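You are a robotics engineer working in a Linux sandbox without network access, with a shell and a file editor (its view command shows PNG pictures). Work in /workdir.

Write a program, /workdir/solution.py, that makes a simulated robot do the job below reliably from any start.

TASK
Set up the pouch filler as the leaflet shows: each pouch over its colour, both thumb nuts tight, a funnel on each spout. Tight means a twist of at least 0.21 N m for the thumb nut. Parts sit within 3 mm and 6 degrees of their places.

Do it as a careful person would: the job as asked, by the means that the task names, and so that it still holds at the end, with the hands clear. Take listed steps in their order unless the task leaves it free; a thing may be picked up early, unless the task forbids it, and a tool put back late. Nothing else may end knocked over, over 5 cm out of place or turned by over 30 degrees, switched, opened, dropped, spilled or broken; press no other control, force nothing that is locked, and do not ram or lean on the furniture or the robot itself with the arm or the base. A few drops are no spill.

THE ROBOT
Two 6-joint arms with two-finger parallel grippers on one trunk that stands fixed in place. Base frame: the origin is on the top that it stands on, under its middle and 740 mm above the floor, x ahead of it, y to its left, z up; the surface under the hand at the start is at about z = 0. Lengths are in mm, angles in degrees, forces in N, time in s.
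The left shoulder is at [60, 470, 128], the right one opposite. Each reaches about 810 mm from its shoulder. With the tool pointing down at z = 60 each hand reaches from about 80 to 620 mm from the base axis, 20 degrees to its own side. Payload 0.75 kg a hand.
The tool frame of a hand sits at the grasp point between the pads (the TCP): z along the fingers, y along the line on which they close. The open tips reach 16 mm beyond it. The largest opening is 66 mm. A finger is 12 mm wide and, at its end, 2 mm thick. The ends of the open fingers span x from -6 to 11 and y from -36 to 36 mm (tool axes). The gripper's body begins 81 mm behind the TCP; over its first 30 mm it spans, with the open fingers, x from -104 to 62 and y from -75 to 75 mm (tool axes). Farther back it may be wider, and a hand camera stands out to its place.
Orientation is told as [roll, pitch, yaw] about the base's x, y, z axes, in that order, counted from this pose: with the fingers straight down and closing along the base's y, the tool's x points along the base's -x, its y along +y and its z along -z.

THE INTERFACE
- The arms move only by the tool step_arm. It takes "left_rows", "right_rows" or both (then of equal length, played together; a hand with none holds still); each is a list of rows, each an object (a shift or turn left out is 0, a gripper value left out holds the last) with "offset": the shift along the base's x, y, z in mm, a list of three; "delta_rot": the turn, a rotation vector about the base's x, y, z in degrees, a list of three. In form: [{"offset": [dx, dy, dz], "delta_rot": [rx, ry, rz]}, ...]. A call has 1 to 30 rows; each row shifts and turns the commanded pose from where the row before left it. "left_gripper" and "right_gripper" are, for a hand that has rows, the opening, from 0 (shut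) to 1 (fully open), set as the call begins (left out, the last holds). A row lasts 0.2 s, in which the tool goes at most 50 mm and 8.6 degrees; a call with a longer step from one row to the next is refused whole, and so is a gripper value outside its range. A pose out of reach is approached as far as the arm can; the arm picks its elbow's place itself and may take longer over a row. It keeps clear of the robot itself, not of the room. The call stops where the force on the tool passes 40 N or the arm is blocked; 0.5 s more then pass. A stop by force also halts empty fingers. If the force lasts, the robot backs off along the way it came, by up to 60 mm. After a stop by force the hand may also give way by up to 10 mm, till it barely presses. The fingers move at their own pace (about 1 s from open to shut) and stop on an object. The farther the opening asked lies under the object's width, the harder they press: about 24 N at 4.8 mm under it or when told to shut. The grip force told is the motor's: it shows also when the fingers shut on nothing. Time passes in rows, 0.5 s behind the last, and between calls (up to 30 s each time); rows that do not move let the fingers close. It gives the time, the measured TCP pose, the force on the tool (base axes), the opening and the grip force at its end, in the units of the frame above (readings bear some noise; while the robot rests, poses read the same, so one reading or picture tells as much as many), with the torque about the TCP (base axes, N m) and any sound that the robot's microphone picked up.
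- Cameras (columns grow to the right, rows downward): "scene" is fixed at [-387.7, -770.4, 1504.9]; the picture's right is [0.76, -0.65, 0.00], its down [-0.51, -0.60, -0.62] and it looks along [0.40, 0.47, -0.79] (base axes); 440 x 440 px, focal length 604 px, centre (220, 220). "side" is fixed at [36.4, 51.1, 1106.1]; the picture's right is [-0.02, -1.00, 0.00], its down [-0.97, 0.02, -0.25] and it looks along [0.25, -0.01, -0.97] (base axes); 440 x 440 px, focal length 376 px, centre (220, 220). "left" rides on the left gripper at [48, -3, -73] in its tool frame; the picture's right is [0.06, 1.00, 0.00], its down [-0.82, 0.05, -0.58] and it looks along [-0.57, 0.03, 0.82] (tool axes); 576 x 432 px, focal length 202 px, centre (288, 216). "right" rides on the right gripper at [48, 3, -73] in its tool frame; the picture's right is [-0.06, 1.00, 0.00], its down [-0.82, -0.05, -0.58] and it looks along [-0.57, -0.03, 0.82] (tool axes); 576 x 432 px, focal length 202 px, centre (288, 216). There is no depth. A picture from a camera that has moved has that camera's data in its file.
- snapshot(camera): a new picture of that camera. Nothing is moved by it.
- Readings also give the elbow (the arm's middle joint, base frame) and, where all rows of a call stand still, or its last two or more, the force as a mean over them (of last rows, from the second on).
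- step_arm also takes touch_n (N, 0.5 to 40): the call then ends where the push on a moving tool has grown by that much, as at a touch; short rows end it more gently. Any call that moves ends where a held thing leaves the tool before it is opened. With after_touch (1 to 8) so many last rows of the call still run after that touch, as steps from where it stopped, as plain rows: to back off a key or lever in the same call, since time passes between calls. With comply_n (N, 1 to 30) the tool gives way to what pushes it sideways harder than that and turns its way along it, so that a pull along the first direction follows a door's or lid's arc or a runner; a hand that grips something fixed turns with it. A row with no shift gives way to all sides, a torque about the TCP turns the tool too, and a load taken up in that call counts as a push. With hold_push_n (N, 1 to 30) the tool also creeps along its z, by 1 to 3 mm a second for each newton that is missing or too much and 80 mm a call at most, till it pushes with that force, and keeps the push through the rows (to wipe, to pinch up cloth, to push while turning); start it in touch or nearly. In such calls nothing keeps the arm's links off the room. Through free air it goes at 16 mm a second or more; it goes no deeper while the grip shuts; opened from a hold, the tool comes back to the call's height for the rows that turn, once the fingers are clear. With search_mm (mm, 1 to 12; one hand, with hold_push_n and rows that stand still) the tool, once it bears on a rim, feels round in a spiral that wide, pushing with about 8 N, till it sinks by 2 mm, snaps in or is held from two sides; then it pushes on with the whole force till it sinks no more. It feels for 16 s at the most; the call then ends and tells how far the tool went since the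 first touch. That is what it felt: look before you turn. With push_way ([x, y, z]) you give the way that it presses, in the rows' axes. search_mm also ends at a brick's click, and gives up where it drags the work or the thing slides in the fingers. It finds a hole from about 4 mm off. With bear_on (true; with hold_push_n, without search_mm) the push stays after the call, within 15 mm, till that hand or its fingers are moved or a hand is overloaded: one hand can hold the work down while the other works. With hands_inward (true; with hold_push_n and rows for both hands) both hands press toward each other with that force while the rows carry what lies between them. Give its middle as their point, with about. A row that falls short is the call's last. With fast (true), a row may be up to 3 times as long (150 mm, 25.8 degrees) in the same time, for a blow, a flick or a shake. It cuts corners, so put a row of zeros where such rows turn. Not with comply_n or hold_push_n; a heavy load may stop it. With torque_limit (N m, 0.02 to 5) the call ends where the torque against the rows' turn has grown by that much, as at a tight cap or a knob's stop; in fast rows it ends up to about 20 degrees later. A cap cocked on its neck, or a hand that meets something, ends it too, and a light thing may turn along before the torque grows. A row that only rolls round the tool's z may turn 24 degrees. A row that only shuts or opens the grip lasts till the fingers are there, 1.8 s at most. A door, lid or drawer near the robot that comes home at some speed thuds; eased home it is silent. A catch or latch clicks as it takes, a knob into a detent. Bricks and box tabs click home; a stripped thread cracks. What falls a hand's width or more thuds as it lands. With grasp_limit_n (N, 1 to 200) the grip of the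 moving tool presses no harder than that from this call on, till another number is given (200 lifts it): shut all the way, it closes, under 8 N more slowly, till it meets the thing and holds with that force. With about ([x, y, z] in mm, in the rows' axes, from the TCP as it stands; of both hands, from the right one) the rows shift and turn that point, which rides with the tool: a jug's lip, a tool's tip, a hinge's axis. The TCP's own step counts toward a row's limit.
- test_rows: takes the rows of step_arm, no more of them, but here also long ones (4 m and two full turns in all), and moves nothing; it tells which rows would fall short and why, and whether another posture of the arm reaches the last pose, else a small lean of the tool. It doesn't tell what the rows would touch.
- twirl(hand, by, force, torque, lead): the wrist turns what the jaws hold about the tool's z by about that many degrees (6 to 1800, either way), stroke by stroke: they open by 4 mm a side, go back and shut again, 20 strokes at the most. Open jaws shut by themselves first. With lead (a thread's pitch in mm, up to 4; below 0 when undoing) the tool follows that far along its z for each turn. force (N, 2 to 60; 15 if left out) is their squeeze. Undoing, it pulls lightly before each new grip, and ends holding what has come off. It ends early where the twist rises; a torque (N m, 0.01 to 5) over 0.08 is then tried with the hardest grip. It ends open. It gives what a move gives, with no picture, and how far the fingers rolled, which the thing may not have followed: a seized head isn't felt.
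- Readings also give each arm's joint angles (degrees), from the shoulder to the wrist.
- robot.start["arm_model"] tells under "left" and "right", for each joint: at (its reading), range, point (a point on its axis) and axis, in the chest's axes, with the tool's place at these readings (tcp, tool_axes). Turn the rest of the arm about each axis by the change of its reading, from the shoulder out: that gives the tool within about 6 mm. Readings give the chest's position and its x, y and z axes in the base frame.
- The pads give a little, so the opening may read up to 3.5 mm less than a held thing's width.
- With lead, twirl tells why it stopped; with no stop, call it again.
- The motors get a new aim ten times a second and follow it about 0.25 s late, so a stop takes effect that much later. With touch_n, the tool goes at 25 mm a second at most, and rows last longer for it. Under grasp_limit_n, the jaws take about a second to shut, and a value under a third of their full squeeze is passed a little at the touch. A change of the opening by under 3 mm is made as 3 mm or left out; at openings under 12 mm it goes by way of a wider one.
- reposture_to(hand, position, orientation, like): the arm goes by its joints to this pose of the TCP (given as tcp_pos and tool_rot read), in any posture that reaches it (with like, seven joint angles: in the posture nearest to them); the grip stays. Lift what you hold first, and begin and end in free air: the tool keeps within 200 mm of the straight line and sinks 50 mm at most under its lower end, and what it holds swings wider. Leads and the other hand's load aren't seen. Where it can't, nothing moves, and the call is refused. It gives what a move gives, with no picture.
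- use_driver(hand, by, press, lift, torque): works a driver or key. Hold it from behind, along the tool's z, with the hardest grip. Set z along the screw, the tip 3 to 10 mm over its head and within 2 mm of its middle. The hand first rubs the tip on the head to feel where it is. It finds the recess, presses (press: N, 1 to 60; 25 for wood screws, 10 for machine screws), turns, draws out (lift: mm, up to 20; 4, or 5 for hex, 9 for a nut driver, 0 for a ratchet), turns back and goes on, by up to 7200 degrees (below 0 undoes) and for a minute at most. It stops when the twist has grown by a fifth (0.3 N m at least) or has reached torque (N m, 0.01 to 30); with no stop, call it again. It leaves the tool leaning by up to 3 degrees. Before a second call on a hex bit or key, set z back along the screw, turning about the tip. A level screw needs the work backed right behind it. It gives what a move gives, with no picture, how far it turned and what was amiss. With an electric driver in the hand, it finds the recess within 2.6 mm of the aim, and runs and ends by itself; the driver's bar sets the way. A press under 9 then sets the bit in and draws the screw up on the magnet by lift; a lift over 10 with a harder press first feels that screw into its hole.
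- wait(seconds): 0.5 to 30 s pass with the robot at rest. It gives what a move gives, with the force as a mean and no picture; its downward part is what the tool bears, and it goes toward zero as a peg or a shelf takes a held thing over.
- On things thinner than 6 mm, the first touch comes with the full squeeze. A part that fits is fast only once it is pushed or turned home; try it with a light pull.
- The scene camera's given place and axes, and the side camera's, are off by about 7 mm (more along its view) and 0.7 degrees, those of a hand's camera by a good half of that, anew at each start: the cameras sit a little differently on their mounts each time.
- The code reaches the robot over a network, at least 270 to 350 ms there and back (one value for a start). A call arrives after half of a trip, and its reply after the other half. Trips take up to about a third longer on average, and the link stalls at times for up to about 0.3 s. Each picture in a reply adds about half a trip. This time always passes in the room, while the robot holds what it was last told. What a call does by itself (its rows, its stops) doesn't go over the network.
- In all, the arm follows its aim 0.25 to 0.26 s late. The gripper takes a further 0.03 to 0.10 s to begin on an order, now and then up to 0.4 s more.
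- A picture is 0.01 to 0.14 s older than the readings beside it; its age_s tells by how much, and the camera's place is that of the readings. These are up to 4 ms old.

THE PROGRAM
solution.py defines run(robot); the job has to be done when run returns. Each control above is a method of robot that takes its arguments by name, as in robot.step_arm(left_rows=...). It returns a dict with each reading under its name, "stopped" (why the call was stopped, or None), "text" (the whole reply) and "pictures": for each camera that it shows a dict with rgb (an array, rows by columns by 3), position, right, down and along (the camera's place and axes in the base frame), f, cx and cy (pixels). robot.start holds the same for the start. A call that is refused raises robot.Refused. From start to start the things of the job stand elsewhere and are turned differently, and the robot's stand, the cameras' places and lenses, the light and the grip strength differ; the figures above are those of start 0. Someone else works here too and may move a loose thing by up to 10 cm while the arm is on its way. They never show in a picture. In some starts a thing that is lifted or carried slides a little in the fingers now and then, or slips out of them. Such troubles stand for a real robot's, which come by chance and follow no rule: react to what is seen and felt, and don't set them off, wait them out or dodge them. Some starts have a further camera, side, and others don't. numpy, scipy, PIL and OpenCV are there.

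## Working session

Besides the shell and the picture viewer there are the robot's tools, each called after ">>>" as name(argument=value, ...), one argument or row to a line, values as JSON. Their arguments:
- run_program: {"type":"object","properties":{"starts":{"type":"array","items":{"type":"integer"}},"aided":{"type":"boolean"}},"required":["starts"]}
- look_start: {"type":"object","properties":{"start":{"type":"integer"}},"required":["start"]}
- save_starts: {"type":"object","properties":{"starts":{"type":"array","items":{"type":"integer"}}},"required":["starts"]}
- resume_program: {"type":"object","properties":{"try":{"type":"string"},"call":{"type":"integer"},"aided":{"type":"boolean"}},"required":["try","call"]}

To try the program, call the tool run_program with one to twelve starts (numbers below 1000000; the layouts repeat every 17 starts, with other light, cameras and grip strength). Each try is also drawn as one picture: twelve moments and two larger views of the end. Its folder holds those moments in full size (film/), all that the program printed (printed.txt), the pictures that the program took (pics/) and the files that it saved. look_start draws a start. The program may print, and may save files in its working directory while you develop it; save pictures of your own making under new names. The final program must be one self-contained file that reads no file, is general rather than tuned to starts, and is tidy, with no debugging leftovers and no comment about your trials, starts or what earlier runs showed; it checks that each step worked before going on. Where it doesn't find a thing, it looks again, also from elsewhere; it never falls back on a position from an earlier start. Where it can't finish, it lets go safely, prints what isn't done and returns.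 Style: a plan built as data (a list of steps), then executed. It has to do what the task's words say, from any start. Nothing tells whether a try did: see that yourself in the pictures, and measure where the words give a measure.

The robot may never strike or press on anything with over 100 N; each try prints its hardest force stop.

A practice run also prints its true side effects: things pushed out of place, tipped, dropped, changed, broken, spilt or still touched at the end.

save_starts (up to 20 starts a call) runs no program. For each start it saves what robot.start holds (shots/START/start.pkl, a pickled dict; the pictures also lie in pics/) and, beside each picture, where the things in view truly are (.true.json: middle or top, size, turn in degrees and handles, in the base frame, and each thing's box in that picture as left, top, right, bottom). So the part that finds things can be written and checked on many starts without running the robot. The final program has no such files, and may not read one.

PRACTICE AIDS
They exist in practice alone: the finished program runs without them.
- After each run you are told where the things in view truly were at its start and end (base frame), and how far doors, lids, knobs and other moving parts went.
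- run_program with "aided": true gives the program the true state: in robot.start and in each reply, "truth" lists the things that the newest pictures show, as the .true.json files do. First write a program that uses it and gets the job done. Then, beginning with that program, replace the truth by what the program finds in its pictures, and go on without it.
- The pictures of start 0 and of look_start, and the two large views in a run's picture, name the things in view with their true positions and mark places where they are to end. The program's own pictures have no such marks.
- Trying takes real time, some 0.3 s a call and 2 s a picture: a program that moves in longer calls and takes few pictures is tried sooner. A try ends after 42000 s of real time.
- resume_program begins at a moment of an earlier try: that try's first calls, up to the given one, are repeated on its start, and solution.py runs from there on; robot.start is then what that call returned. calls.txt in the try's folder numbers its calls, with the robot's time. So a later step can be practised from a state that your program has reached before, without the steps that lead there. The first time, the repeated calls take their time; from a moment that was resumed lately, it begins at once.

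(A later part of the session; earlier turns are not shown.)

```bash
cd /workdir/dev; cat src/e_planning.py src/c_vision.py
```

```text
# ------------------------------------------------------------- grasps and free ways

Part = namedtuple("Part", "shape count turns grasps spares widths opening squeeze entry")
Move = namedtuple("Move", "purpose cost arm thing pick place target opening")


def pinches(z, headings, leans, off_centre=0.0):
    """Tool poses, in a part's frame, that put the pads on its axis at height z."""
    return np.array([shift(z=z) @ spin(Z, heading) @ spin(Y, lean) @ FINGERS_DOWN
                     @ shift(off_centre) @ shift(*-PAD) for heading in headings for lean in leans])


NONE = np.zeros((0, 4, 4))
SPOUT_PINCHES = (pinches(106, (80, 90, 100), range(-60, 1, 10)),
                 pinches(106, range(0, 180, 15), range(-110, 111, 10)))
BRIDGE_PINCHES = (pinches(8, [0], range(-35, 36, 5)),
                  np.concatenate([shift(x) @ pinches(8, [0], range(-40, 41, 20)) for x in (-35, 35)]))
FUNNEL_PINCHES = (pinches(47, [0], range(-100, 101, 10)),
                  np.r_[pinches(47, [0], range(110, 251, 10)), pinches(13, [0], range(85, 276, 15))])
PARTS = {
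    "rack": Part(RACK, 1, turns(180), pinches(26, [90], range(-30, 31, 10)), NONE, [18.5], 38, 200, 50),
    "kale": Part(POUCHES["kale"], 2, turns(180), *SPOUT_PINCHES, [13], 38, 10, 75),
    "carrot": Part(POUCHES["carrot"], 2, turns(180), *SPOUT_PINCHES, [13], 38, 10, 75),
    "bridge": Part(BRIDGE, 1, turns(180), *BRIDGE_PINCHES, [44], 58, 200, 45),
    "nut": Part(NUT, 2, turns(45), pinches(9.5, [22.5], [0], PAD[0]),
                pinches(12, [22.5], range(-180, 180, 5)), [28], 46, 200, 40),
    "funnel": Part(FUNNEL, 4, turns(15), *FUNNEL_PINCHES, [52.6, 31.6], 66, 200, 65)}
FINGERTIPS = pinches(9, range(0, 360, 30), (-40, -20, 0, 20))
HOVER = 55

ARM_BALLS = {1: np.array([(0, 0, z, 45) for z in (150, 225, 300)]),
             2: np.array([(x, 0, 0, 42) for x in range(0, 301, 60)])}
BODY_BALLS = [(48, 0, -88, 22), (-82, 0, -112, 31), (-45, 0, -118, 26), (0, 0, -135, 40), (0, 0, -170, 36),
              *[(0, y, -98, 25) for y in (-52, -26, 0, 26, 52)]]
FINGER_BALLS = np.concatenate([
    np.array(tip) + np.outer([0, 0.1, 0.22, 0.4, 0.65, 1], np.subtract(root, tip)) for tip, root in (
        ((9, 1, 16.7, 0), (9, 36, -37, 2)), ((9, 1, 16.7, 0), (21, 8, -46, 2)),
        ((-1.3, 1, 16, 0), (-26, 8, -57, 2)), ((-1.3, 2, 16, 0), (-21, 29, -57, 2)),
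        ((4, 3, 10, 2), (-2, 19, -62, 24)))])


def hand_balls(opening, held=None):
    """Balls (x, y, z, radius) in the tool frame that cover the hand and what it holds."""
    finger = FINGER_BALLS + (0, opening / 2, 0, 0)
    balls = [BODY_BALLS, finger, finger * (1, -1, 1, 1)]
    if held:
        skin = carry(held.pose, held.shape.skin)
        balls.append(np.c_[skin, np.full(len(skin), 2)])
    return np.concatenate(balls)


def gaps_to(things, room, points, radii):
    """The least distance of each set of balls to the table, the room and each of the things."""
    x, y, z = np.moveaxis(points, -1, 0)
    cells = ((points[..., :2] - GRID[0, 0]) / CELL).round().astype(int).clip(0, np.array(GRID.shape[:2]) - 1)
    clutter = np.maximum(room.clutter[cells[..., 0], cells[..., 1]], z - room.CLUTTER_HIGH)
    walls = np.minimum.reduce([room.back - x, room.side - y, np.hypot(x, y) - room.TRUNK, clutter])
    gaps = [(z - radii).min(-1), (walls - radii).min(-1)]
    for thing in things:
        corners = carry(thing.pose, thing.shape.corners)
        outside = np.maximum(corners.min(0) - points, points - corners.max(0)).max(-1) - radii
        near = outside < 40
        outside[near] = (thing.shape.distance(carry(inv(thing.pose), points[near]))
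                         - np.broadcast_to(radii, near.shape)[near])
        gaps.append(outside.min(-1))
    return np.stack(gaps, -1)


def crowding(gaps, wanted):
    return (np.maximum(1 - gaps / wanted, 0)**2).sum(-1)


def leeway(joints):
    """How far the joints are from their limits and the wrist from the waist's axis; below 0 is too near."""
    lean, bend = np.radians(joints[..., 1:2]), np.radians(joints[..., 2:3])
    wrist = UPPER_ARM * np.sin(lean) + ELBOW_OFFSET * np.cos(lean) + FOREARM * np.sin(lean + bend)
    limits = np.minimum(joints - JOINT_LOW, JOINT_HIGH - joints)
    return np.nan_to_num(np.concatenate([limits, (wrist - 100) / 5], -1), nan=-99)


def strokes(thing, way):
    """Starts and ends for fingertips that are to move the thing this way, with the doubt that they will.

    They start behind it, on its rear edge, or on its top, where only friction takes it along.
    """
    shape = thing.shape
    for along in (0, -0.7, 0.7) if shape.long else (0,):
        middle = thing.middle + along * shape.radius * thing.pose[:3, X]
        line = thing.top_over(middle - np.outer(np.arange(0, 2 * shape.radius + 20, 3), unit(way)))
        edge = (line[:, Z] > 1).sum()
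        yield line[edge + 3], line[edge] + way, 0
        for start, doubt in (line[max(edge - 2, 0)], 2), (line[0], 6):
            yield start, start + way - min(9, start[Z]) * UP, doubt


class Planner:
    """Finds grasps and ways among the given things."""

    def __init__(self, room, things):
        self.room, self.things = room, [thing for thing in things if not thing.bearer]

    def without(self, thing):
        return Planner(self.room, [other for other in self.things if other is not thing])

    def gaps(self, arm, joints, hand):
        frames, balls = arm.true_frames(joints), {**ARM_BALLS, 6: hand}
        points = np.concatenate([carry(frames[link], balls[link][:, :3]) for link in balls], -2)
        radii = np.concatenate([balls[link][:, 3] for link in balls])
        gaps = gaps_to(self.things, self.room, points, radii)
        other_arm = (points[..., 1] * arm.side - radii).min(-1) + 290
        return np.concatenate([gaps, other_arm[..., None]], -1)

    def efforts(self, arm, tools, opening, height):
        """What it costs to come down from this height to each tool pose; infinite where it can't."""
        ways = np.stack([arm.above(tools, z) for z in np.linspace(0, height, 4)], -3)
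        joints = arm.joints_for(ways)
        spare = leeway(joints).min(-2)
        fit = (spare.min(-1) > 0) & (abs(tools[..., 2, 1]) < 0.2) & (tools[..., 2, 2] < 0.1)
        gaps = self.gaps(arm, joints[fit], hand_balls(opening)).min(-2)
        cost = (4 * crowding(gaps[:, 1:], 30) + crowding(spare[fit], 15) + 2 * (1 + tools[fit][:, 2, 2])
                + np.maximum(tools[fit][:, 2, 0], 0) + 20 * np.ptp(ways[fit][..., :3, 2], axis=1).max(1))
        costs = np.full(fit.shape, np.inf)
        costs[fit] = np.where(gaps.min(-1) > 1.2, cost, np.inf)
        return costs

    def options(self, arm, part, pose, grasps, height):
        """For each grasp, the cost and the tool pose of its best turn about the part's axis."""
        tools = pose @ part.turns[:, None] @ grasps
        costs = self.efforts(arm, tools, part.opening, height)
        return costs.min(0), tools[costs.argmin(0), np.arange(len(grasps))]

    def move(self, arms, thing, target, purpose="seat"):
        """The easiest way to take the thing to the target with one grasp, or None."""
        part, planner, moves = PARTS[thing.name], self.without(thing), []
        grasps, entry = (part.grasps, part.entry) if purpose == "seat" else (np.r_[part.grasps, part.spares], 40)
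        for arm in arms:
            taking, picks = planner.options(arm, part, thing.pose, grasps, HOVER)
            able = np.isfinite(taking)
            if able.any():
                putting, places = planner.options(arm, part, target, grasps[able], entry)
                costs = taking[able] + putting + norm(grasps[able, :2, 3], axis=1) / 20
                best = costs.argmin()
                moves.append(Move(purpose, costs[best], arm, thing, picks[able][best], places[best], target,
                                  part.opening))
        return cheapest(moves)

    def can_take(self, arms, thing):
        return self.move(arms, thing, thing.pose, "relay") is not None

    def free_spots(self, thing, later):
        """Poses on the bare table where the thing could wait, the nearest and roomiest first."""
        others = self.without(thing).things + later.things
        spots = GRID[::8, ::8][(self.room.bare & self.room.within(60) & (GRID[..., 0] > 70))[::8, ::8]]
        spots = spots[(abs(spots[:, 1]) < 380) & (spots[:, 0] < 520)]
        shape = thing.shape
        rests = [spin(Z, heading_of(thing.pose)) @ pose for rest in shape.rests
                 if tilt_of(rest) < tilt_of(thing.pose) + 40 for pose in shape.headings(rest, 45)]
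        poses = np.array([shift(*spot) @ rest for spot in spots for rest in rests])
        gaps = gaps_to(others, self.room, carry(poses, shape.skin), 0)[:, 1:]
        costs = (3 * crowding(gaps, 40) + norm(poses[:, :2, 3] - thing.pose[:2, 3], axis=1) / 300
                 - poses[:, 2, 2] / 2)
        clear = gaps.min(1) > 18
        return poses[clear][costs[clear].argsort()]

    def relay(self, arms, thing, later, target=None):
        """A move to a spot from which the thing can be taken again among the later things.

        With a target, one more move has to get it there.
        """
        moves = []
        for spot in self.free_spots(thing, later)[:400] if self.can_take(arms, thing) else ():
            waiting = Thing(thing.name, thing.shape, spot)
            onward = later.move(arms, waiting, *(spot, "relay") if target is None else (target, "seat"))
            first = onward and self.move(arms, thing, spot, "relay")
            if first:
                moves.append(first._replace(cost=first.cost + onward.cost))
                if len(moves) == 12 or moves[-1].cost < 1:
                    break
        return cheapest(moves)

    def nudge(self, arms, thing):
        """A move that pushes a thing out into the open with the shut fingertips, or None."""
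        planner, skin, moves = self.without(thing), carry(thing.pose, thing.shape.skin), []
        ways = np.r_[circle(45, 0, sides=12), circle(90, 0, sides=12)]
        gaps = gaps_to(planner.things, self.room, skin + np.linspace(0, ways, 6)[:, :, None], 0)[..., 1:]
        free = (gaps > np.minimum(gaps[0] - 2, 3)).all((0, 2)) & (ways[:, X] >= min(100 - thing.middle[X], 0))
        for way, crowded in zip(ways[free], crowding(gaps[-1, free], 60)):
            target = shift(*way) @ thing.pose
            stuck = not planner.can_take(arms, Thing(thing.name, thing.shape, target))
            for (start, end, doubt), arm in itertools.product(strokes(thing, way), arms):
                picks, places = shift(*start) @ FINGERTIPS, shift(*end) @ FINGERTIPS
                costs = (self.efforts(arm, picks, 0, HOVER) + planner.efforts(arm, (picks + places) / 2, 0, 0)
                         + planner.efforts(arm, places, 0, HOVER)) / 6 + doubt + crowded + 5 * stuck
                best = costs.argmin()
                moves.append(Move("nudge", costs[best], arm, thing, picks[best], places[best], target, 0))
        return cheapest(moves)

    def set_aside(self, arm, later):
        """A move that puts the held thing on the table, near the hand."""
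        thing, part = arm.held, PARTS[arm.held.name]
        spots = self.free_spots(Thing(thing.name, thing.shape, arm.tool @ thing.pose), later)[:400]
        for spot in spots:
            costs, places = self.options(arm, part, spot, inv(thing.pose)[None], 40)
            if costs[0] < 4:
                return Move("relay", costs[0], arm, thing, None, places[0], spot, part.opening)
        raise Trouble("no place to set the %s down was found" % thing.name)

    def viewpoints(self, arm, x, y):
        """Joint readings from which the hand's camera sees this place from several sides."""
        sight = arm.mount @ shift(0, -100, 240)
        tools = np.array([shift(x, y, 70) @ spin(Z, heading) @ spin(Y, lean) @ FINGERS_DOWN @ shift(*-sight[:3, 3])
                          for heading in range(0, 360, 20) for lean in (-45, -30, 5, 20)])
        joints = arm.joints_for(tools[self.efforts(arm, tools, 66, 0) < 2])
        return joints[joints[:, 5].argsort()][::len(joints) // 5 + 1]

    def hazards(self, arm, joints, hand):
        """The gaps at these joint readings, and the risk there; a load is to stay low and over free table."""
        gaps = self.gaps(arm, joints, hand)
        risks = 40 * crowding(gaps, 40) + 150 * crowding(gaps, 22)
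        if arm.held:
            load = carry(arm.true_tool(joints) @ arm.held.pose, arm.held.shape.skin[::2])
            below = gaps_to(self.things, self.room, np.minimum(load, (np.inf, np.inf, 50)), 0)
            risks += (load[..., Z].min(-1) / 70)**2 + 4 * crowding(below[:, 1:].clip(0), 40)
        return gaps, risks

    def route(self, arm, start, end, hand):
        """Joint waypoints from start to end that keep clear of everything, or None.

        They are the cheapest path through random postures, whose links are checked as needed.
        """
        least = np.minimum(self.gaps(arm, np.array([start, end]), hand).min(0) - 3, 12)
        steps = RANDOM.normal(size=(900, 6)) * (80, 80, 0, 15, 15, 15) * RANDOM.random((900, 1))
        steps[:, Z] = RANDOM.random(900)**1.5 * 220
        steps[:12] = np.outer(np.repeat(np.arange(1, 7), 2), (0, 0, 30, 0, 0, 0))
        shares = np.resize([0, 1], 900) + np.r_[np.zeros(12), np.resize([0, 0, 1, -1], 888) * RANDOM.random(888)]
        anchors = arm.true_tool(start + np.outer(shares, end - start))
        nodes = arm.joints_for(nudged(anchors, steps))
        nodes = np.r_[[start, end], nodes[leeway(nodes).min(1) > 0]]
        gaps, risks = self.hazards(arm, nodes, hand)
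        nodes, risks = [values[(gaps > least).all(1)][:200] for values in (nodes, risks)]
        lengths = norm((nodes[:, None] - nodes) * (1, 1, 1, 0.3, 0.5, 0.2), axis=-1)
        costs = 20 + lengths * (1 + (risks[:, None] + risks) / 2)
        checked = np.eye(len(nodes), dtype=bool)
        while True:
            totals, after = dijkstra(costs, indices=1, return_predecessors=True, directed=False)
            if not np.isfinite(totals[0]):
                return None
            path = [0]
            while path[-1] != 1:
                path.append(after[path[-1]])
            links = [link for link in zip(path, path[1:]) if not checked[link]]
            if not links:
                return list(nodes[path[1:]])
            for i, j in links:
                gaps, risks = self.hazards(arm, np.linspace(nodes[i], nodes[j], 4 + int(lengths[i, j] / 2)), hand)
                cost = 20 + lengths[i, j] * (1 + risks.mean())
                costs[i, j] = costs[j, i] = cost if (gaps > least).all() else np.inf
                checked[i, j] = checked[j, i] = True


def cheapest(moves):
    return min((move for move in moves if move and np.isfinite(move.cost)), key=lambda move: move.cost,
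               default=None)


# ------------------------------------------------------------------------- pictures

def soft(values):
    return 1 / (1 + np.exp(-np.clip(values, -20, 20)))


def log_colours(rgb):
    """Brightness, and hue along magenta-green and along red-blue."""
    image = cv2.GaussianBlur(rgb.astype(np.float32), (0, 0), 0.7)
    red, green, blue = np.moveaxis(np.log(image + 8), -1, 0)
    return image.mean(2), red + blue - 2 * green, red - blue


def table_tone(pictures):
    """The table's brightness and hues to one camera: the commonest bright, greenish colour."""
    pixels = np.concatenate([np.stack(log_colours(p["rgb"]), -1)[:170:3, ::3].reshape(-1, 3)
                             for p in pictures])
    pixels = pixels[(pixels[:, 0] > 60) & (abs(pixels[:, 2]) < 0.6)]
    near = pixels[:, 1] < np.percentile(pixels[:, 1], 50)
    for _ in range(4):
        tone = np.median(pixels[near], 0)
        near = (abs(pixels[:, 1] - tone[1]) < 0.05) & (abs(pixels[:, 2] - tone[2]) < 0.15)
    return tone


def sample(image, pixels):
    maps = pixels.astype(np.float32)
    return cv2.remap(image, maps[..., 0], maps[..., 1], cv2.INTER_LINEAR,
                     borderMode=cv2.BORDER_REPLICATE)


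class View:
    """A hand camera's picture, sorted into colours, and where the camera was."""

    SPREAD = np.array([0.4, 0.4, 0.4, 0.08, 0.08, 0.08])

    def __init__(self, arm, picture, opening):
        self.arm, self.spread = arm, self.SPREAD
        self.joints = arm.solve(read_camera(picture) @ inv(arm.given_mount))
        self.focal, self.centre = picture["f"], np.array([picture["cx"], picture["cy"]]) - 0.5
        self.size = np.array(picture["rgb"].shape[1::-1])
        self.fingers = [Thing("finger", FINGERS[sign], shift(y=sign * opening / 2), arm)
                        for sign in FINGERS]
        grey, magenta, red = log_colours(picture["rgb"])
        magenta, red = magenta - arm.tone[1], red - arm.tone[2]
        table = soft((0.09 - abs(magenta)) / 0.02) * soft((0.25 - abs(red)) / 0.04)
        lit = (table > 0.8) & (grey > 40)
        light = grey / (np.percentile(grey[lit], 60) if lit.sum() > 3000 else arm.tone[0])
        dark = soft((0.34 - light) / 0.025)
        colours = {"table": table * (1 - dark),
                   "pale": soft((magenta - 0.08) / 0.018) * soft((0.33 - abs(red)) / 0.04) * (1 - dark),
                   "dark": dark * soft((0.5 - abs(red)) / 0.06) * soft((magenta + 0.3) / 0.06),
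                   "blue": soft((-red - 0.6) / 0.08), "brass": soft((red - 0.7) / 0.08),
                   "kale": soft((-magenta - 0.24) / 0.05),
                   "carrot": soft((red - 0.62) / 0.07) * soft((magenta + 0.15) / 0.05) * (1 - dark)}
        colours["white"] = colours["pale"] * soft((light - 0.87) / 0.03)
        colours["lit table"] = table * soft((light - 0.82) / 0.03)
        self.colours = {name: (255 * share).astype(np.uint8) for name, share in colours.items()}
        self.image = np.dstack([picture["rgb"], 128 + np.clip(magenta, -0.5, 0.5) * grey]).astype(np.uint8)
        self.locate(np.zeros(6))

    def locate(self, error):
        """Puts the hand this far from where the readings and the arm's errors put it."""
        self.error, self.frames = error, self.arm.true_frames(self.joints)
        self.tool = nudged(self.frames[-1], error)
        self.camera = self.tool @ self.arm.mount

    def pose_of(self, thing):
        return self.tool @ thing.pose if thing.bearer else thing.pose

    def project(self, points):
        local = (points - self.camera[:3, 3]) @ self.camera[:3, :3]
        depth = local[..., 2]
        return local[..., :2] / np.maximum(depth, 1)[..., None] * self.focal + self.centre, depth

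    def open_area(self, things=()):
        """A mask of the picture's part that neither the gripper nor these things cover."""
        mask = np.full(self.size[::-1], 255, np.uint8)
        for thing in [*self.fingers, *things]:
            for piece in thing.shape.pieces:
                pixels, depth = self.project(carry(self.pose_of(thing), piece))
                if thing.bearer or depth.min() > 10:
                    cv2.fillConvexPoly(mask, cv2.convexHull(pixels.astype(np.int32)), 0)
        mask[-25:] = 0
        return cv2.erode(mask, np.ones((9, 9)))

    def share(self, colour, pixels):
        return sample(self.colours[colour], pixels) / 255

    def outline(self, thing, others):
        """The thing's edge samples that stand out in this picture, and their outward normals."""
        pose, eye, shape = self.pose_of(thing), self.camera[:3, 3], thing.shape
        points, stretch = carry(pose, shape.samples[:, 0]), shape.samples[:, 1] @ pose[:3, :3].T
        faces = np.moveaxis(shape.samples[:, 2:] @ inv(pose[:3, :3]), 1, 0)
        facing = [((eye - points) * face).sum(1) > 0 for face in faces]
        pixels, depth = self.project(points)
        shown = (facing[0] != facing[1]) & (depth > 15)
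        shown &= (pixels > 4).all(1) & (pixels < self.size - (5, 25)).all(1)
        index = np.flatnonzero(shown)
        for other in [thing] + [t for t in self.fingers + others if t is not thing]:
            if len(index) and other.bearer in (None, self.arm):
                back = inv(self.pose_of(other))
                local_eye, local = carry(back, eye[None])[0], carry(back, points[index])
                miss = norm(np.cross(unit(local - local_eye), other.shape.middle - local_eye), axis=1)
                if other is thing:
                    hidden = shape.hides(local_eye, local, -0.05, shape.colours[index])
                    index = index[~hidden | shape.in_hole[index]]
                elif miss.min() < other.shape.radius + 2:
                    index = index[~other.shape.hides(local_eye, local, 1.5, shape.colours[index])]
        points, pixels = points[index], pixels[index]
        along = (self.project(points + stretch[index] / 100)[0] - pixels) * 100
        normals = unit(along[:, ::-1] * (-1, 1))
        outward = faces[0][index] + faces[1][index]
        normals *= np.sign(((self.project(points + outward / 100)[0] - pixels) * normals).sum(1))[:, None]
        return points, pixels, normals, np.minimum(norm(along, axis=1) / 5, 1), shape.colours[index]

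    def match(self, thing, others, reach):
        """Looks for the thing's outline within reach pixels of where it is expected."""
        points, pixels, normals, weights, colours = self.outline(thing, others)
        if not len(points):
            return None
        steps = np.arange(-np.ceil(reach) - 4.5, np.ceil(reach) + 2.6, 0.5)
        lines = pixels[:, None] + steps[:, None] * normals[:, None]
        own = np.zeros(lines.shape[:2])
        for colour in set(colours):
            own[colours == colour] = self.share(colour, lines[colours == colour])
        values = sample(self.image, lines).astype(float)
        slope = np.pad(norm(values[:, 2:] - values[:, :-2], axis=2), ((0, 0), (1, 1)))
        inside = np.maximum.reduce([own[:, :-14], own[:, 4:-10], own[:, 6:-8]])
        border = np.pad(inside * (1 - own[:, 14:]), ((0, 0), (9, 5)))
        best = np.argmax(slope * border * np.exp(-0.5 * (steps / reach)**2), 1).clip(5, len(steps) - 6)
        rows, around = np.arange(len(best)), np.arange(-3, 4)
        peak = slope[rows[:, None], best[:, None] + around]
        peak = np.maximum(peak - peak.max(1, keepdims=True) / 2, 1e-9)
        offsets = steps[best] + (peak @ around) / peak.sum(1) / 2
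        found = (border[rows, best] > 0.4) & (slope[rows, best] > 5)
        return Match(points, pixels + normals * offsets[:, None], normals, weights, found, offsets)


Match = namedtuple("Match", "points pixels normals weights found offsets")


# ---------------------------------------------------------- fitting poses to pictures

def twists(axes, origin):
    """How points move, as (shift at the base origin, turn), under shifts along and turns about axes."""
    turns = np.radians(axes.T)
    return np.block([[axes, np.cross(origin, turns).T], [np.zeros((3, 3)), turns.T]])


def camera_twists(view):
    """The camera's motion under each of its arm's errors."""
    axes = np.radians([f[:3, axis] * sign for f, axis, sign
                       in zip(view.frames, (Z, Y, Y, X, Y, X), view.arm.signs)])
    joints = np.c_[np.cross([f[:3, 3] for f in view.frames[:6]], axes), axes].T
    return np.c_[joints, np.eye(6, 3), twists(view.tool[:3, :3], view.camera[:3, 3])]


def adjust(views, scene, spreads, reaches, fixed=(), arms=(), steady=False, offset=0.0):
    """Moves things, views and arm errors till the outlines lie on the pictures' edges.

    spreads tells how far each free thing may be off, along and about its pivot's axes, and
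    the search begins offset spreads away. The fixed things only serve to locate the
    cameras, which steady keeps where they are.
    """
    spreads = {**spreads, **{view: view.spread for view in views if not steady},
               **{arm: arm.SPREAD for arm in arms}}
    ends = np.cumsum([len(spread) for spread in spreads.values()])
    where = {owner: np.arange(end - len(spreads[owner]), end) for owner, end in zip(spreads, ends)}
    stiffness = np.concatenate(list(spreads.values())).astype(float)**-2
    guesses = {thing: (thing.pivot, thing.pose) for thing in spreads if isinstance(thing, Thing)}

    def place_things():
        for free, (pivot, guess) in guesses.items():
            free.pose = pivot @ nudged(np.eye(4), free.error) @ inv(pivot) @ guess

    for thing in guesses:
        thing.error = offset * spreads[thing]
    place_things()
    for reach in reaches:
        matches = []
        for view in views:
            for thing in [*guesses, *fixed, *(view.fingers if view.arm in arms else ())]:
                match = view.match(thing, scene, reach) if thing.bearer in (None, view.arm) else None
                if match and match.found.any():
                    match = Match(*[column[match.found] for column in match])
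                    matches.append((view, thing, carry(inv(view.pose_of(thing)), match.points), match))
        for scale in (reach / 2, reach / 4, reach / 6):
            normal = np.diag(stiffness)
            slope = stiffness * np.concatenate([owner.error for owner in spreads])
            for view, thing, local, match in matches:
                pose = view.pose_of(thing)
                points = carry(pose, local)
                pixels, depth = view.project(points)
                misses = ((pixels - match.pixels) * match.normals).sum(1)
                pull = np.c_[match.normals * view.focal, -((pixels - view.centre) * match.normals).sum(1)]
                pull = pull @ view.camera[:3, :3].T / depth[:, None]
                parts = {}
                if thing in where:
                    pivot = (view.tool if thing.bearer else np.eye(4)) @ guesses[thing][0]
                    parts[thing] = twists(pivot[:3, :3], pivot[:3, 3] + pivot[:3, :3] @ thing.error[:3])
                if view.arm in where:
                    parts[view.arm] = -camera_twists(view) * (np.arange(15) >= 9 * bool(thing.bearer))
                if view in where and not thing.bearer:
                    parts[view] = -twists(np.eye(3), view.tool[:3, 3])
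                if parts:
                    index = np.concatenate([where[owner] for owner in parts])
                    rows = np.c_[pull, np.cross(points, pull)] @ np.hstack(list(parts.values()))
                    noise = max(scale, 0.4 * thing.shape.rough)
                    weighted = rows.T * match.weights / (noise**2 + misses**2)
                    normal[np.ix_(index, index)] += weighted @ rows
                    slope[index] += weighted @ misses
            step = np.linalg.solve(normal, -slope)
            for owner in spreads:
                owner.error = owner.error + step[where[owner]]
            place_things()
            for view in () if steady else views:
                view.locate(view.error)


def support(views, scene, thing, pixels=1.3):
    """The share of the thing's visible outline that the pictures bear out, and that outline's size."""
    met = seen = 0.0
    for view in views:
        match = view.match(thing, scene, pixels + 0.2 + thing.shape.rough)
        if match:
            near = np.maximum(thing.shape.rough * view.focal / view.project(match.points)[1], pixels)
            met += match.weights[match.found & (abs(match.offsets) < near)].sum()
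            seen += match.weights.sum()
    return met / (seen + 1), seen


def refit(views, scene, thing, spread, good=0.7, tries=16):
    """Fits one thing from ever other first guesses till its support is good; gives the best support."""
    guess, results = thing.pose, []
    for attempt in range(tries):
        thing.pose = guess
        adjust(views, scene, {thing: spread}, (12, 7, 4, 2.5), steady=True,
               offset=RANDOM.uniform(-2, 2, 6) * (attempt > 0))
        share, size = support(views, scene, thing)
        results.append((share - 0.01 * norm(thing.error / spread), size, thing.pose))
        if share > good or size < 5 and not attempt:
            break
    share, size, thing.pose = max(results, key=lambda result: result[0])
    return share, size


def follow(views, scene, thing, spread, enough, gain):
    """Moves a thing that has too little support, if another pose has clearly more; tells whether."""
    before, kept = thing.pose, support(views, scene, thing)[0]
    if kept < enough:
        share, size = refit(views, scene, thing, spread, max(enough, kept + gain) + 0.05)
        if share < kept + gain or size < 8:
            thing.pose = before
        print("   follow %s %.2f>%.2f" % (thing.name, kept, share), thing.error.round(1) if thing.pose is not before else "kept")  #D
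    return thing.pose is not before
```

```bash
cd /workdir/dev; cat src/b_shapes.py; cat t7.py lg.py o.sh; ls /workdir/runs /workdir/runs/*024* | head -80
```

```text
# --------------------------------------------------------------------------- shapes

def block(length, width, low, high, x=0.0, y=0.0):
    return np.array(list(itertools.product(
        (x - length / 2, x + length / 2), (y - width / 2, y + width / 2), (low, high))))


def circle(radius, z, x=0.0, y=0.0, sides=24):
    angle = np.arange(sides) * 2 * np.pi / sides
    return np.c_[x + radius * np.cos(angle), y + radius * np.sin(angle), np.full(sides, z)]


def lathe(*profile, **where):
    """The corners of a round piece whose profile is given as (radius, z) pairs."""
    return np.concatenate([circle(radius, z, **where) for radius, z in profile])


def rim(radius, z, x, sides):
    """Edge samples of the upper rim of a round hole."""
    out, up = circle(1, 0, sides=sides), np.tile(UP, (sides, 1))
    stretch = np.cross(up, out) * 2 * np.pi * radius / sides
    return np.stack([circle(radius, z, x, sides=sides), stretch, -out, up], 1)


def edge_samples(hull, spacing=5.0):
    """Points on a convex piece's edges, each with its stretch of edge and both face normals."""
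    samples = []
    normals = hull.equations[:, :3]
    for face, corners in enumerate(hull.simplices):
        for corner, other in enumerate(hull.neighbors[face]):
            if other > face and normals[face] @ normals[other] < 0.99999:
                start, end = hull.points[np.delete(corners, corner)]
                count = int(norm(end - start) / spacing) + 1
                step = (end - start) / count
                samples += [(start + step * (k + 0.5), step, normals[face], normals[other])
                            for k in range(count)]
    return np.array(samples)


class Shape:
    """A union of convex pieces, each of one colour, standing on z = 0.

    Only those edges of the pieces that `trusted` picks are looked for in pictures; the real
    outline is within rough of them. rests are the poses in which it may lie about. Turned
    by period about z, it looks the same.
    """

    def __init__(self, *pieces, holes=(), trusted=None, rests=(np.eye(4),), period=180, rough=1.0):
        self.colour, self.rests = pieces[0][0].replace("white", "pale"), rests
        self.period, self.rough = period, rough
        hulls = [ConvexHull(corners) for _, corners in pieces]
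        planes = [np.unique(hull.equations.round(5), axis=0) for hull in hulls]
        self.planes = np.concatenate(planes)
        self.firsts = np.cumsum([0] + [len(p) for p in planes[:-1]])
        self.piece_colours = np.array([colour for colour, _ in pieces])
        self.pieces = [corners for _, corners in pieces]
        self.corners = np.concatenate(self.pieces)
        self.feet = self.corners[self.corners[:, Z] < 1]
        self.middle = (self.corners.min(0) + self.corners.max(0)) / 2
        self.centre = (self.pieces[0].min(0) + self.pieces[0].max(0)) / 2
        self.radius = norm(self.corners - self.middle, axis=1).max()
        self.long = self.radius > 100
        samples = [edge_samples(hull) for hull in hulls]
        skin = np.concatenate([self.corners] + [s[:, 0] for s in samples])
        self.skin = skin[np.unique(skin // 14, axis=0, return_index=True)[1]]
        if trusted:
            samples = [s[trusted(*s[:, 0].T)] for s in samples]
        self.samples = np.concatenate(samples + list(holes))
        counts = [len(s) for s in samples] + [len(h) for h in holes]
        self.colours = np.repeat(list(self.piece_colours) + [self.colour] * len(holes), counts)
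        self.in_hole = np.repeat([False] * len(samples) + [True] * len(holes), counts)

    def headings(self, rest, step):
        """The ways, step degrees apart, in which it can be turned about the vertical in this rest."""
        return spin(Z, np.arange(0, 360 if tilt_of(rest) > 1 else self.period or 1, step)) @ rest

    def distance(self, points):
        """How far the points are outside the shape, at least."""
        heights = points @ self.planes[:, :3].T + self.planes[:, 3]
        return np.maximum.reduceat(heights, self.firsts, axis=-1).min(-1)

    def hides(self, eye, points, margin, colours=None):
        """Which points lie behind the shape, or before a piece of it that has their colour."""
        start = self.planes[:, :3] @ eye + self.planes[:, 3] - margin
        rate = (points - eye) @ self.planes[:, :3].T + 1e-9
        enter = np.maximum.reduceat(np.where(rate < 0, -start / rate, 0), self.firsts, axis=1)
        leave = np.minimum.reduceat(np.where(rate > 0, -start / rate, 99), self.firsts, axis=1)
        counts = enter < 1
        if colours is not None:
            counts |= colours[:, None] == self.piece_colours
        return ((np.maximum(enter, 0) < leave) & counts).any(1)


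def lying(turn, corners):
    """The pose in which a shape, turned like this, rests on the table."""
    return shift(z=-carry(turn, corners)[:, 2].min()) @ turn


def pouch_shape(colour):
    along = np.sin(np.linspace(0, 2 * np.pi, 16, endpoint=False))
    along = np.arcsin(along) / (np.pi / 2)
    across = np.where(abs(np.arange(16) - 8) < 4, -1, 1) * (1 - along**2)
    sections = ((0, 37.8, 15), (25, 40.6, 18.7), (55, 43.4, 13.5), (80, 44.9, 4.9), (98, 43, 1.3))
    body = np.concatenate([np.c_[half_width * along, half_depth * across, np.full(16, z)]
                           for z, half_width, half_depth in sections])
    body = carry(spin(Z, -0.8), body)
    return Shape((colour, body), ("pale", lathe((7.9, 101.6), (7.9, 106.4), sides=16)),
                 ("pale", lathe((4.55, 106.4), (4.55, 118.1), sides=16)),
                 rests=(np.eye(4), lying(spin(X, 98), body)), rough=2.2)


def finger_shape(sign):
    """A finger in the tool frame, with its gripping face at y = 0."""
    blade = np.array([(9, 0.3, 16.7), (-1.3, 0, 15.9), (-1.3, 2, 15.9), (-27.6, 7.3, -57),
                      (9.4, 38, -37), (-22, 30, -57)])
    pieces = blade, block(50, 66, -68, -41, y=41), np.r_[blade[[0, 3, 4]], [(22, 8, -46)]]
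    return Shape(*[("dark", piece * (1, sign, 1)) for piece in pieces],
                 trusted=lambda x, y, z: (z > -25) & (abs(y) < 14))


POST_X, POST_SHOULDER, POST_TOP, DECK = 150.0, 119.3, 141.0, 14.0
SLOTS_X = 57.0 * np.array([-1.5, -0.5, 0.5, 1.5])
BRIDGE_THICK = 10.0

STAND = Shape(
    ("pale", block(334.9, 130.1, 0, DECK)),
    *[("pale", lathe((radius, low), (radius, high), x=x, sides=12)) for x in (-POST_X, POST_X)
      for radius, low, high in ((8, DECK, POST_SHOULDER), (3.9, POST_SHOULDER, 140.4))],
    trusted=lambda x, y, z: (z > 110) | (z > DECK - 0.01) & ((abs(x) > 165) | (abs(y) > 60)))
RACK = Shape(("white", block(235.7, 103, 0, 40.3)), trusted=lambda x, y, z: z > 25)
BRIDGE = Shape(("blue", block(336.3, 44, 0, BRIDGE_THICK)), trusted=lambda x, y, z: z > 1,
               holes=[rim(12.65, BRIDGE_THICK, x, 16) for x in SLOTS_X]
               + [rim(5.1, BRIDGE_THICK, x, 8) for x in (-POST_X, POST_X)])
KNOB = lathe((15.2, 6), (15.2, 19.2), sides=8)
NUT = Shape(("dark", KNOB), ("brass", lathe((9, 0), (9, 6), sides=8)), period=45,
            trusted=lambda x, y, z: (np.hypot(x, y) > 12) | (z < 1),
            rests=(np.eye(4), lying(spin(Y, 90) @ spin(Z, 22.5), KNOB)))
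FUNNEL_PIECES = [lathe((26.3, 56.3), (26.3, 40), (13.5, 18)), lathe((15.8, 9.5), (15.8, 17)),
                 lathe((10.5, 0), (10.5, 18))]
FUNNEL = Shape(*[("pale", piece) for piece in FUNNEL_PIECES], period=0,
               rests=(np.eye(4), lying(spin(Y, 72), np.concatenate(FUNNEL_PIECES))))
POUCHES = {colour: pouch_shape(colour) for colour in ("kale", "carrot")}
HOLDER = Shape(("dark", block(134.7, 134.7, 0, 13.7)), trusted=lambda x, y, z: z > 13, period=90)
FINGERS = {sign: finger_shape(sign) for sign in (-1, 1)}
PAD = np.array([3.8, 0.0, 12.3])


class Thing:
    """A shape with a pose: in the base frame, or in the tool frame of the arm that bears it."""

    def __init__(self, name, shape, pose, bearer=None):
        self.name, self.shape, self.pose, self.bearer = name, shape, pose, bearer
        self.error = np.zeros(6)

    @property
    def middle(self):
        return carry(self.pose, self.shape.middle[None])[0]

    def top_over(self, points):
        """The points of its upper side above or below these, and of the table where it has none."""
        columns = points[:, None] * (1, 1, 0) + np.outer(np.arange(self.middle[Z] + 60, 0, -1), UP)
        inside = self.shape.distance(carry(inv(self.pose), columns)) < 0
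        return columns[np.arange(len(points)), np.where(inside.any(1), inside.argmax(1), -1)]

    @property
    def pivot(self):
        """The frame in which its pose is in doubt: upright at its origin, or along it at the pads."""
        if self.bearer:
            return shift(*PAD) @ spin(Y, np.degrees(np.arctan2(self.pose[0, 2], self.pose[2, 2])))
        return shift(*self.pose[:3, 3])
from lg import *
import glob
def bench_at(run,n):
    L=log_of(run)
    class R: start=L[0][2]
    b=Bench(R); f=max((f for f in glob.glob(f'/workdir/runs/{run}/cp*.pkl') if int(f.split('cp')[-1][:-4])<=n),key=lambda f:int(f.split('cp')[-1][:-4]))
    restore(b,f); return b,L
def views_in(b,L,a,z,run):
    A={x.hand:x for x in b.arms}
    return [View(A[c],p,r[c+'_gripper_width'] if c+'_gripper_width' in r else 66) for i,c,p,r in pics(L,run) if a<=i<=z]
if __name__=='__main__':
  for run,n,z,slot in (('018_start0',477,533,0),('018_start3',278,335,1)):
    b,L=bench_at(run,n); V=views_in(b,L,n,z,run); print(len(V))
    tgt=b.stand.pose@shift(SLOTS_X[slot],0,55)@spin(Z,90)
    T=[t for t in L[z-2][2].get('truth') or L[z-3][2]['truth'] if 'carrot' in t['name']]; print([(t['centre'],t['tilt'],t['yaw']) for t in T],sol.GAUGE)
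    t=min(b.loose('carrot'),key=lambda t:abs(t.pose[1,3]-(-37 if slot==0 else -314))); b.forget(t)
    t0=time.time(); P=tumbles(V,b.scene,t.shape,tgt); print(time.time()-t0)
    F=find(V,b.scene,'carrot',t.shape,1,P); print(time.time()-t0)
    for m,x in sol.FINDS[:14]: print('%.0f'%m,x.middle.round(),'%.0f %.0f'%(tilt_of(x.pose),heading_of(x.pose)),np.round(support(V,b.scene,x),2))
    print(len(sol.FINDS))
import pickle,sys,time,os
os.system('/workdir/dev/mk.sh -')
from sol import *
import sol
from mont import montage
np.set_printoptions(precision=2,suppress=True,linewidth=170)
def log_of(run): return pickle.load(open(f'/workdir/runs/{run}/log.pkl','rb'))
def pics(log,run=None):
    P=[(i,k['camera'],r['pictures'][k['camera']],r) for i,(n,k,r) in enumerate(log) if n=='snapshot']
    if P and 'rgb' not in P[0][2]:
        import glob
        F=sorted((f for f in glob.glob(f'/workdir/runs/{run}/pics/*.png') if not f.split('/')[-1].startswith('000')),key=lambda f:int(f.split('/')[-1].split('_')[0]))
        assert len(F)==len(P),(len(F),len(P))
        P=[(i,c,Lazy(p,f),r) for (i,c,p,r),f in zip(P,F)]
    return P
class Lazy(dict):
    def __init__(s,p,f): super().__init__(p); s.f=f
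    def __missing__(s,k): return cv2.imread(s.f)[...,::-1].copy()
#!/bin/bash
# o.sh RUN from to : part of out.txt
awk -v a=$2 -v b=$3 '{n=0; if(match($0,/^ [0-9]+ /)) n=$1; if(match($0,/^cp [0-9]+/)) n=$2; if(n) c=n; if(c>=a && c<=b) print}' /workdir/runs/$1/out.txt | sed 's/  */ /g; s/\[ /[/g; s/ \]/]/g' | cut -c1-${4:-200}
/workdir/runs:
020_start34
020_start35
020_start36
020_start37
020_start38
020_start39
020_start40
020_start41
020_start42
021_start43
021_start44
021_start45
021_start46
021_start47
021_start48
021_start49
021_start50
021_start51
021_start53
021_start54
023_start52
023_start55
023_start56
023_start57
023_start58
023_start59
023_start60
023_start61
023_start62
023_start63
023_start64
024_start68
024_start69
024_start70
024_start71
024_start72
024_start73
024_start74
024_start75
024_start76
024_start77
024_start79
024_start94

/workdir/runs/024_start68:
calls.txt
cp053.pkl
cp085.pkl
cp118.pkl
cp154.pkl
cp195.pkl
cp234.pkl
cp274.pkl
cp311.pkl
cp355.pkl
cp393.pkl
cp469.pkl
cp511.pkl
cp591.pkl
cp629.pkl
cp666.pkl
cp709.pkl
cp753.pkl
cp782.pkl
film
film.png
log.pkl
out.txt
pics
printed.txt
solution.py
t058_approach.jpg
t060_approach.jpg
t063_approach.jpg
t070_pick.jpg
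t074_put_down.jpg
t084_put_down.jpg
t091_approach.jpg
t093_approach.jpg
```

```bash
cd /workdir/dev; grep -n "bridge" /workdir/runs/024_start75/out.txt | sed 's/  */ /g' | cut -c1-200 | head -40; cat t25.py; cat tracing.py
```

```text
69:cp 284 cp 284 STEP bridge right 0.4 [202. 27.] [360. 0.] lean 10>10 tilt 0>0
70: 289 approach bridge s0.97/102 e[-2.1 -1.9 0. ] y0.0 t0.0/0 slip [ 0.5 0.2 -1.4 -0.2 0. -0.1]
71: 292 approach bridge s0.97/102 e[-1.6 -2.3 -0. ] y0.1 t0.0/0 slip [ 1.5 -0.2 -1.6 -0.2 0.1 -0.1]
72: 294 approach bridge s0.72/101 e[-25.1 -68.9 -0.1] y0.8 t0.0/0 slip [ 1.5 -0.2 -1.7 -0.2 0.1 -0.1]
74: follow bridge 0.29>0.80 [15. 0.1 -1.4 0.7 5.4 -0.4]
75: 301 pick bridge s0.86/89 e[-21.1 -55.3 5.6] y0.7 t5.7/5 slip [ 0.4 -0.4 -1. -0.3 0.1 -0.1]
76: 307 seat stand s0.93/22 e[ 0. 0. -1.4] y0.5 t0.0/0 bridge s0.82/89 e[ 0.4 -58. 2. ] y0.4 t0.2/0 slip [ 1.4 -0.1 1.3 -0.2 0.1 -0. ]
77: follow bridge 0.80>0.80 kept
78: 310 seat stand s0.96/21 e[ 0. 0. -1.4] y0.5 t0.0/0 bridge s0.80/89 e[ 0.1 -57.7 0.4] y0.9 t0.2/0 slip [ 0.5 1. 0.1 -0.2 -0.1 0.1]
80: 322 measure stand s0.88/50 e[ 0. 0. -1.4] y0.5 t0.0/0 bridge s0.95/88 e[ -1.4 -57.3 6.8] y0.4 t7.0/7 slip [-0.2 0.9 -0.3 -0.1 -0.3 0. ]
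82:cp 323 STEP bridge left 0.8 [360. 4.] [360. -3.] lean 17>10 tilt 7>0
83: 328 approach bridge s0.71/99 e[ -1. -57. 6.9] y0.4 t7.0/7 slip [ 1.1 -1. -0.4 -0.1 0.2 0. ]
84: 331 approach bridge s0.72/100 e[ -0.9 -57. 6.6] y0.5 t7.4/7 slip [ 1.1 -0.7 -0.4 -0.2 0.2 0.1]
85: 334 approach bridge s0.72/99 e[ -1.2 -56.7 7.1] y0.3 t7.3/7 slip [ 0.9 -0.6 0. -0. 0. -0. ]
87: follow bridge 0.65>0.67 kept
88: 344 pick bridge s0.65/91 e[ -1.4 -54.7 6.6] y0.3 t7.6/7 slip [0. 0. 0. 0. 0. 0.]
89: follow bridge 0.68>0.67 kept
90: 350 seat stand s0.00/0 e[ 0. 0. -1.4] y0.5 t0.0/0 bridge s0.68/91 e[ -0.9 -55.7 -0.5] y0.7 t0.1/1 slip [ 0.3 0.1 0. 0. -0. 0. ]
91: follow bridge 0.69>0.69 kept
92: 353 seat carrot s0.56/2 e[ 0.7 0.6 -1.8] y0.7 t0.0/0 bridge s0.69/91 e[ -0.9 -56.3 0.6] y0.5 t0.2/1 slip [ 0.5 -0.6 0.5 0.1 -0. 0. ]
94: 367 measure stand s0.71/46 e[ 0. 0. -1.4] y0.5 t0.0/0 bridge s0.72/105 e[ -0.6 -56.8 6.6] y0.8 t7.3/7 slip [ 1. -0.9 -0.4 -0.1 0.2 0.1]
96:cp 368 STEP bridge left 0.8 [360. 3.] [360. -3.] lean 17>10 tilt 7>0
97: 371 approach bridge s0.70/99 e[ -0.3 -56.1 6.8] y0.7 t7.4/7 slip [ 1.4 -0.6 -0.6 -0.1 0.3 0. ]
98: 374 approach bridge s0.71/99 e[ -0.6 -56.1 6.8] y0.8 t7.1/7 slip [ 0.9 -0.7 -0.3 -0.1 0.2 0.1]
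99: 377 approach bridge s0.72/99 e[ -0.5 -56.3 6.6] y0.8 t7.4/7 slip [ 1.1 -0.7 -0.6 -0.1 0.2 0.1]
101: follow bridge 0.69>0.68 kept
102: 384 pick bridge s0.69/90 e[ -1. -55.4 6.5] y0.9 t7.4/7 slip [0. 0. 0. 0. 0. 0.]
103: follow bridge 0.66>0.65 kept
104: 389 seat stand s0.00/0 e[ 0. 0. -1.4] y0.5 t0.0/0 bridge s0.66/90 e[ -1.1 -56.6 -0.2] y0.6 t0.1/1 slip [ 0.2 0.1 -0. 0. -0. 0. ]
105: follow bridge 0.69>0.68 kept
106: 392 seat kale s0.26/4 e[-1.5 1.5 -1.2] y-0.3 t0.0/0 bridge s0.69/90 e[ -1. -56. -1.] y0.6 t0.7/1 slip [ 0.2 0.5 0. -0. -0. 0. ]
108: 408 measure stand s0.88/50 e[ 0. 0. -1.4] y0.5 t0.0/0 bridge s0.70/103 e[ -1. -56.8 1.7] y0.5 t3.2/3 slip [ 0.6 -0.6 -0.8 -0.2 0.1 0.1]
110:cp 409 STEP bridge right 0.5 [360. 0.] [360. -1.] lean 12>15 tilt 3>0
111: 414 approach bridge s0.92/95 e[ -0.6 -56.3 1.8] y0.5 t2.8/3 slip [ 0.4 1.4 -0.7 -0.2 0. 0.2]
112: 417 approach bridge s0.92/95 e[ -0.8 -56.2 1.9] y0.4 t3.3/3 slip [-0.1 1.6 -0.3 -0.2 -0.1 0. ]
113: 420 approach bridge s0.93/93 e[ -1.3 -56.1 1.5] y0.3 t3.0/3 slip [-0.2 1.5 -1. -0.2 -0.3 -0. ]
115: follow bridge 0.54>0.81 [ 1.5 0.1 -0.9 0.8 1.9 0.6]
116: 427 pick bridge s0.82/85 e[ 1.5 -57.1 5.1] y0.9 t4.9/5 slip [ 1.8 0.4 0.3 -0.1 0.1 0.1]
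117: 432 seat stand s0.95/20 e[ 0. 0. -1.4] y0.5 t0.0/0 bridge s0.81/85 e[ 1. -57.7 1. ] y0.4 t0.3/0 slip [ 1.4 0.7 1.9 -0.3 0. 0.1]
118: 435 seat stand s0.95/18 e[ 0. 0. -1.4] y0.5 t0.0/0 bridge s0.81/85 e[ 0.9 -57.7 -0.2] y0.7 t0.1/0 slip [ 1.4 -0. 0.2 -0.1 0.1 0. ]
import glob,re,collections
import numpy as np
D=collections.defaultdict(list)
for f in glob.glob('/workdir/runs/02[013]*/out.txt'):
    for l in open(f):
        m=re.match(r' (\d+) (pick|seat|put_down) .*?(rack|nut|funnel|bridge|kale|carrot) s([\d.]+)/(\d+) e\[[^\]]*\] y\S+ t(\S+) slip',l)
        if m:
            a=re.findall(r'(rack|nut|funnel|bridge|kale|carrot) s([\d.]+)/(\d+) e\[[^\]]*\] y\S+ t(\S+)',l)[-1]
            D[m.group(2),a[0]].append((float(a[1]),int(a[2]),a[3],f.split('/')[-2][2:],m.group(1)))
for k,v in sorted(D.items()):
    if k[0]!='put_down' and k[1] not in('kale','carrot'):
        v.sort(); print(k,len(v),np.percentile([x[0] for x in v],[10,50]).round(2),[' '.join(map(str,x)) for x in v[:7]])


TR=[]
def draw(v,scene,k=1,reach=2.5):
    im=cv2.resize(v.image[...,:3].astype(np.uint8),None,fx=k,fy=k,interpolation=cv2.INTER_CUBIC)
    for t in scene+v.fingers:
        if t.bearer not in(None,v.arm) or t.name=='leaflet': continue
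        m=v.match(t,scene,reach)
        if m:
            for p,f,o in zip(v.project(m.points)[0],m.found,m.offsets):
                cv2.circle(im,tuple(np.round(((p+.5)*k-.5)*8).astype(int)),7 if k>1 else 5,(0,255,0) if f and abs(o)<.7 else (255,255,0) if f else (255,0,0),-1,shift=3)
    return im
TN={'funnel':'small funnel','kale':'kale pouch','carrot':'carrot pouch'}
def err(t,p):
    mid=carry(p,t.shape.middle[None])[0]
    c=[x for x in LOG.truth or [] if TN.get(t.name,t.name) in x['name']]
    if not c: return ''
    c=min(c,key=lambda x:norm(x['centre']-mid)); d=(heading_of(p)-c['yaw']+90)%180-90
    return ' e%s y%.1f t%.1f/%s'%((mid-c['centre']-GAUGE).round(1),d if t.shape.period>45 else 0,tilt_of(p),c['tilt'])
GAUGE=np.zeros(3)
def trace(bench,view,*things):
    out=''; tag=__import__('sys')._getframe(2).f_code.co_name
    if tag=='views_of': return
    if tag=='seat' or tag=='measure': things=(max([bench.stand,*bench.seated],key=lambda t:support([view],bench.scene,t)[1]),)+things
    for t in things:
        if t: out+=' %s s%.2f/%d'%(t.name,*support([view],bench.scene,t))+err(t,view.tool@t.pose if t.bearer else t.pose)
    n=len(LOG.log)-1+BASE; print(' %d %s'%(n,tag),out,'slip',view.arm.slip.round(1))
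    cv2.imwrite('t%03d_%s.jpg'%(n,tag),draw(view,bench.scene,2)[...,::-1])
def trace_survey(t,share,size):
    if share<.6: print('  survey',t.name,t.middle.round(),'%.2f/%d'%(share,size))
def trace_scene(b):
    global GAUGE
    c=[x for e in LOG.log if isinstance(e[2],dict) for x in e[2].get('truth') or [] if 'stand' in x['name']]
    if c and b.stand: GAUGE=np.r_[(b.stand.middle-c[-1]['centre'])[:2],0]
    print('scene',*['%s%s%s'%(t.name[:3],t.middle[:2].round().astype(int),'T%d'%tilt_of(t.pose) if tilt_of(t.pose)>3 else '') for t in b.scene if t not in b.seated and t.name in KINDS],'gauge',GAUGE[:2].round(1))
BASE=0
def checkpoint(b,plan):
    n=len(LOG.log)-1+BASE; i=lambda t:b.scene.index(t) if t in b.scene else None
    D=dict(n=n,gauge=GAUGE,arms=[{k:v for k,v in a.__dict__.items() if k not in('robot','held')} for a in b.arms],busy=b.busy and b.busy.hand,
      scene=[(t.name,t.pose,t.shape.corners if t.name=='leaflet' else None) for t in b.scene],seated={i(t):p for t,p in b.seated.items()},
      room={k:v for k,v in b.room.__dict__.items() if k!='leaflets'},plan=[(s.name,i(getattr(s,'thing',None))) for s in plan])
    _pk.dump(D,open('cp%03d.pkl'%n,'wb')); print('cp',n,end=' ')
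def restore(b,path=None):
    global GAUGE,BASE
    D=_pk.load(open(path or RESUME,'rb')); GAUGE=D['gauge']; BASE=D['n']
    for a,d in zip(b.arms,D['arms']): a.__dict__.update(d)
    b.busy=next((a for a in b.arms if a.hand==D['busy']),None)
    b.scene=[Thing(n,Shape(('pale',c)) if n=='leaflet' else KINDS[n][0],p) for n,p,c in D['scene']]
    b.seated={b.scene[i]:p for i,p in D['seated'].items()}; b.stand=b.loose('stand')[0]
    b.room=Room.__new__(Room); b.room.lasting=None; b.room.__dict__.update(D['room'])
    plan=make_plan(['carrot','carrot','kale','kale'])
    for s,(n,i) in zip(plan,D['plan']): s.thing=None if i is None else b.scene[i]
    return b,plan
FINDS=[]
def trace_find(scored): FINDS[:]=sorted(scored,key=lambda x:-x[0])
```

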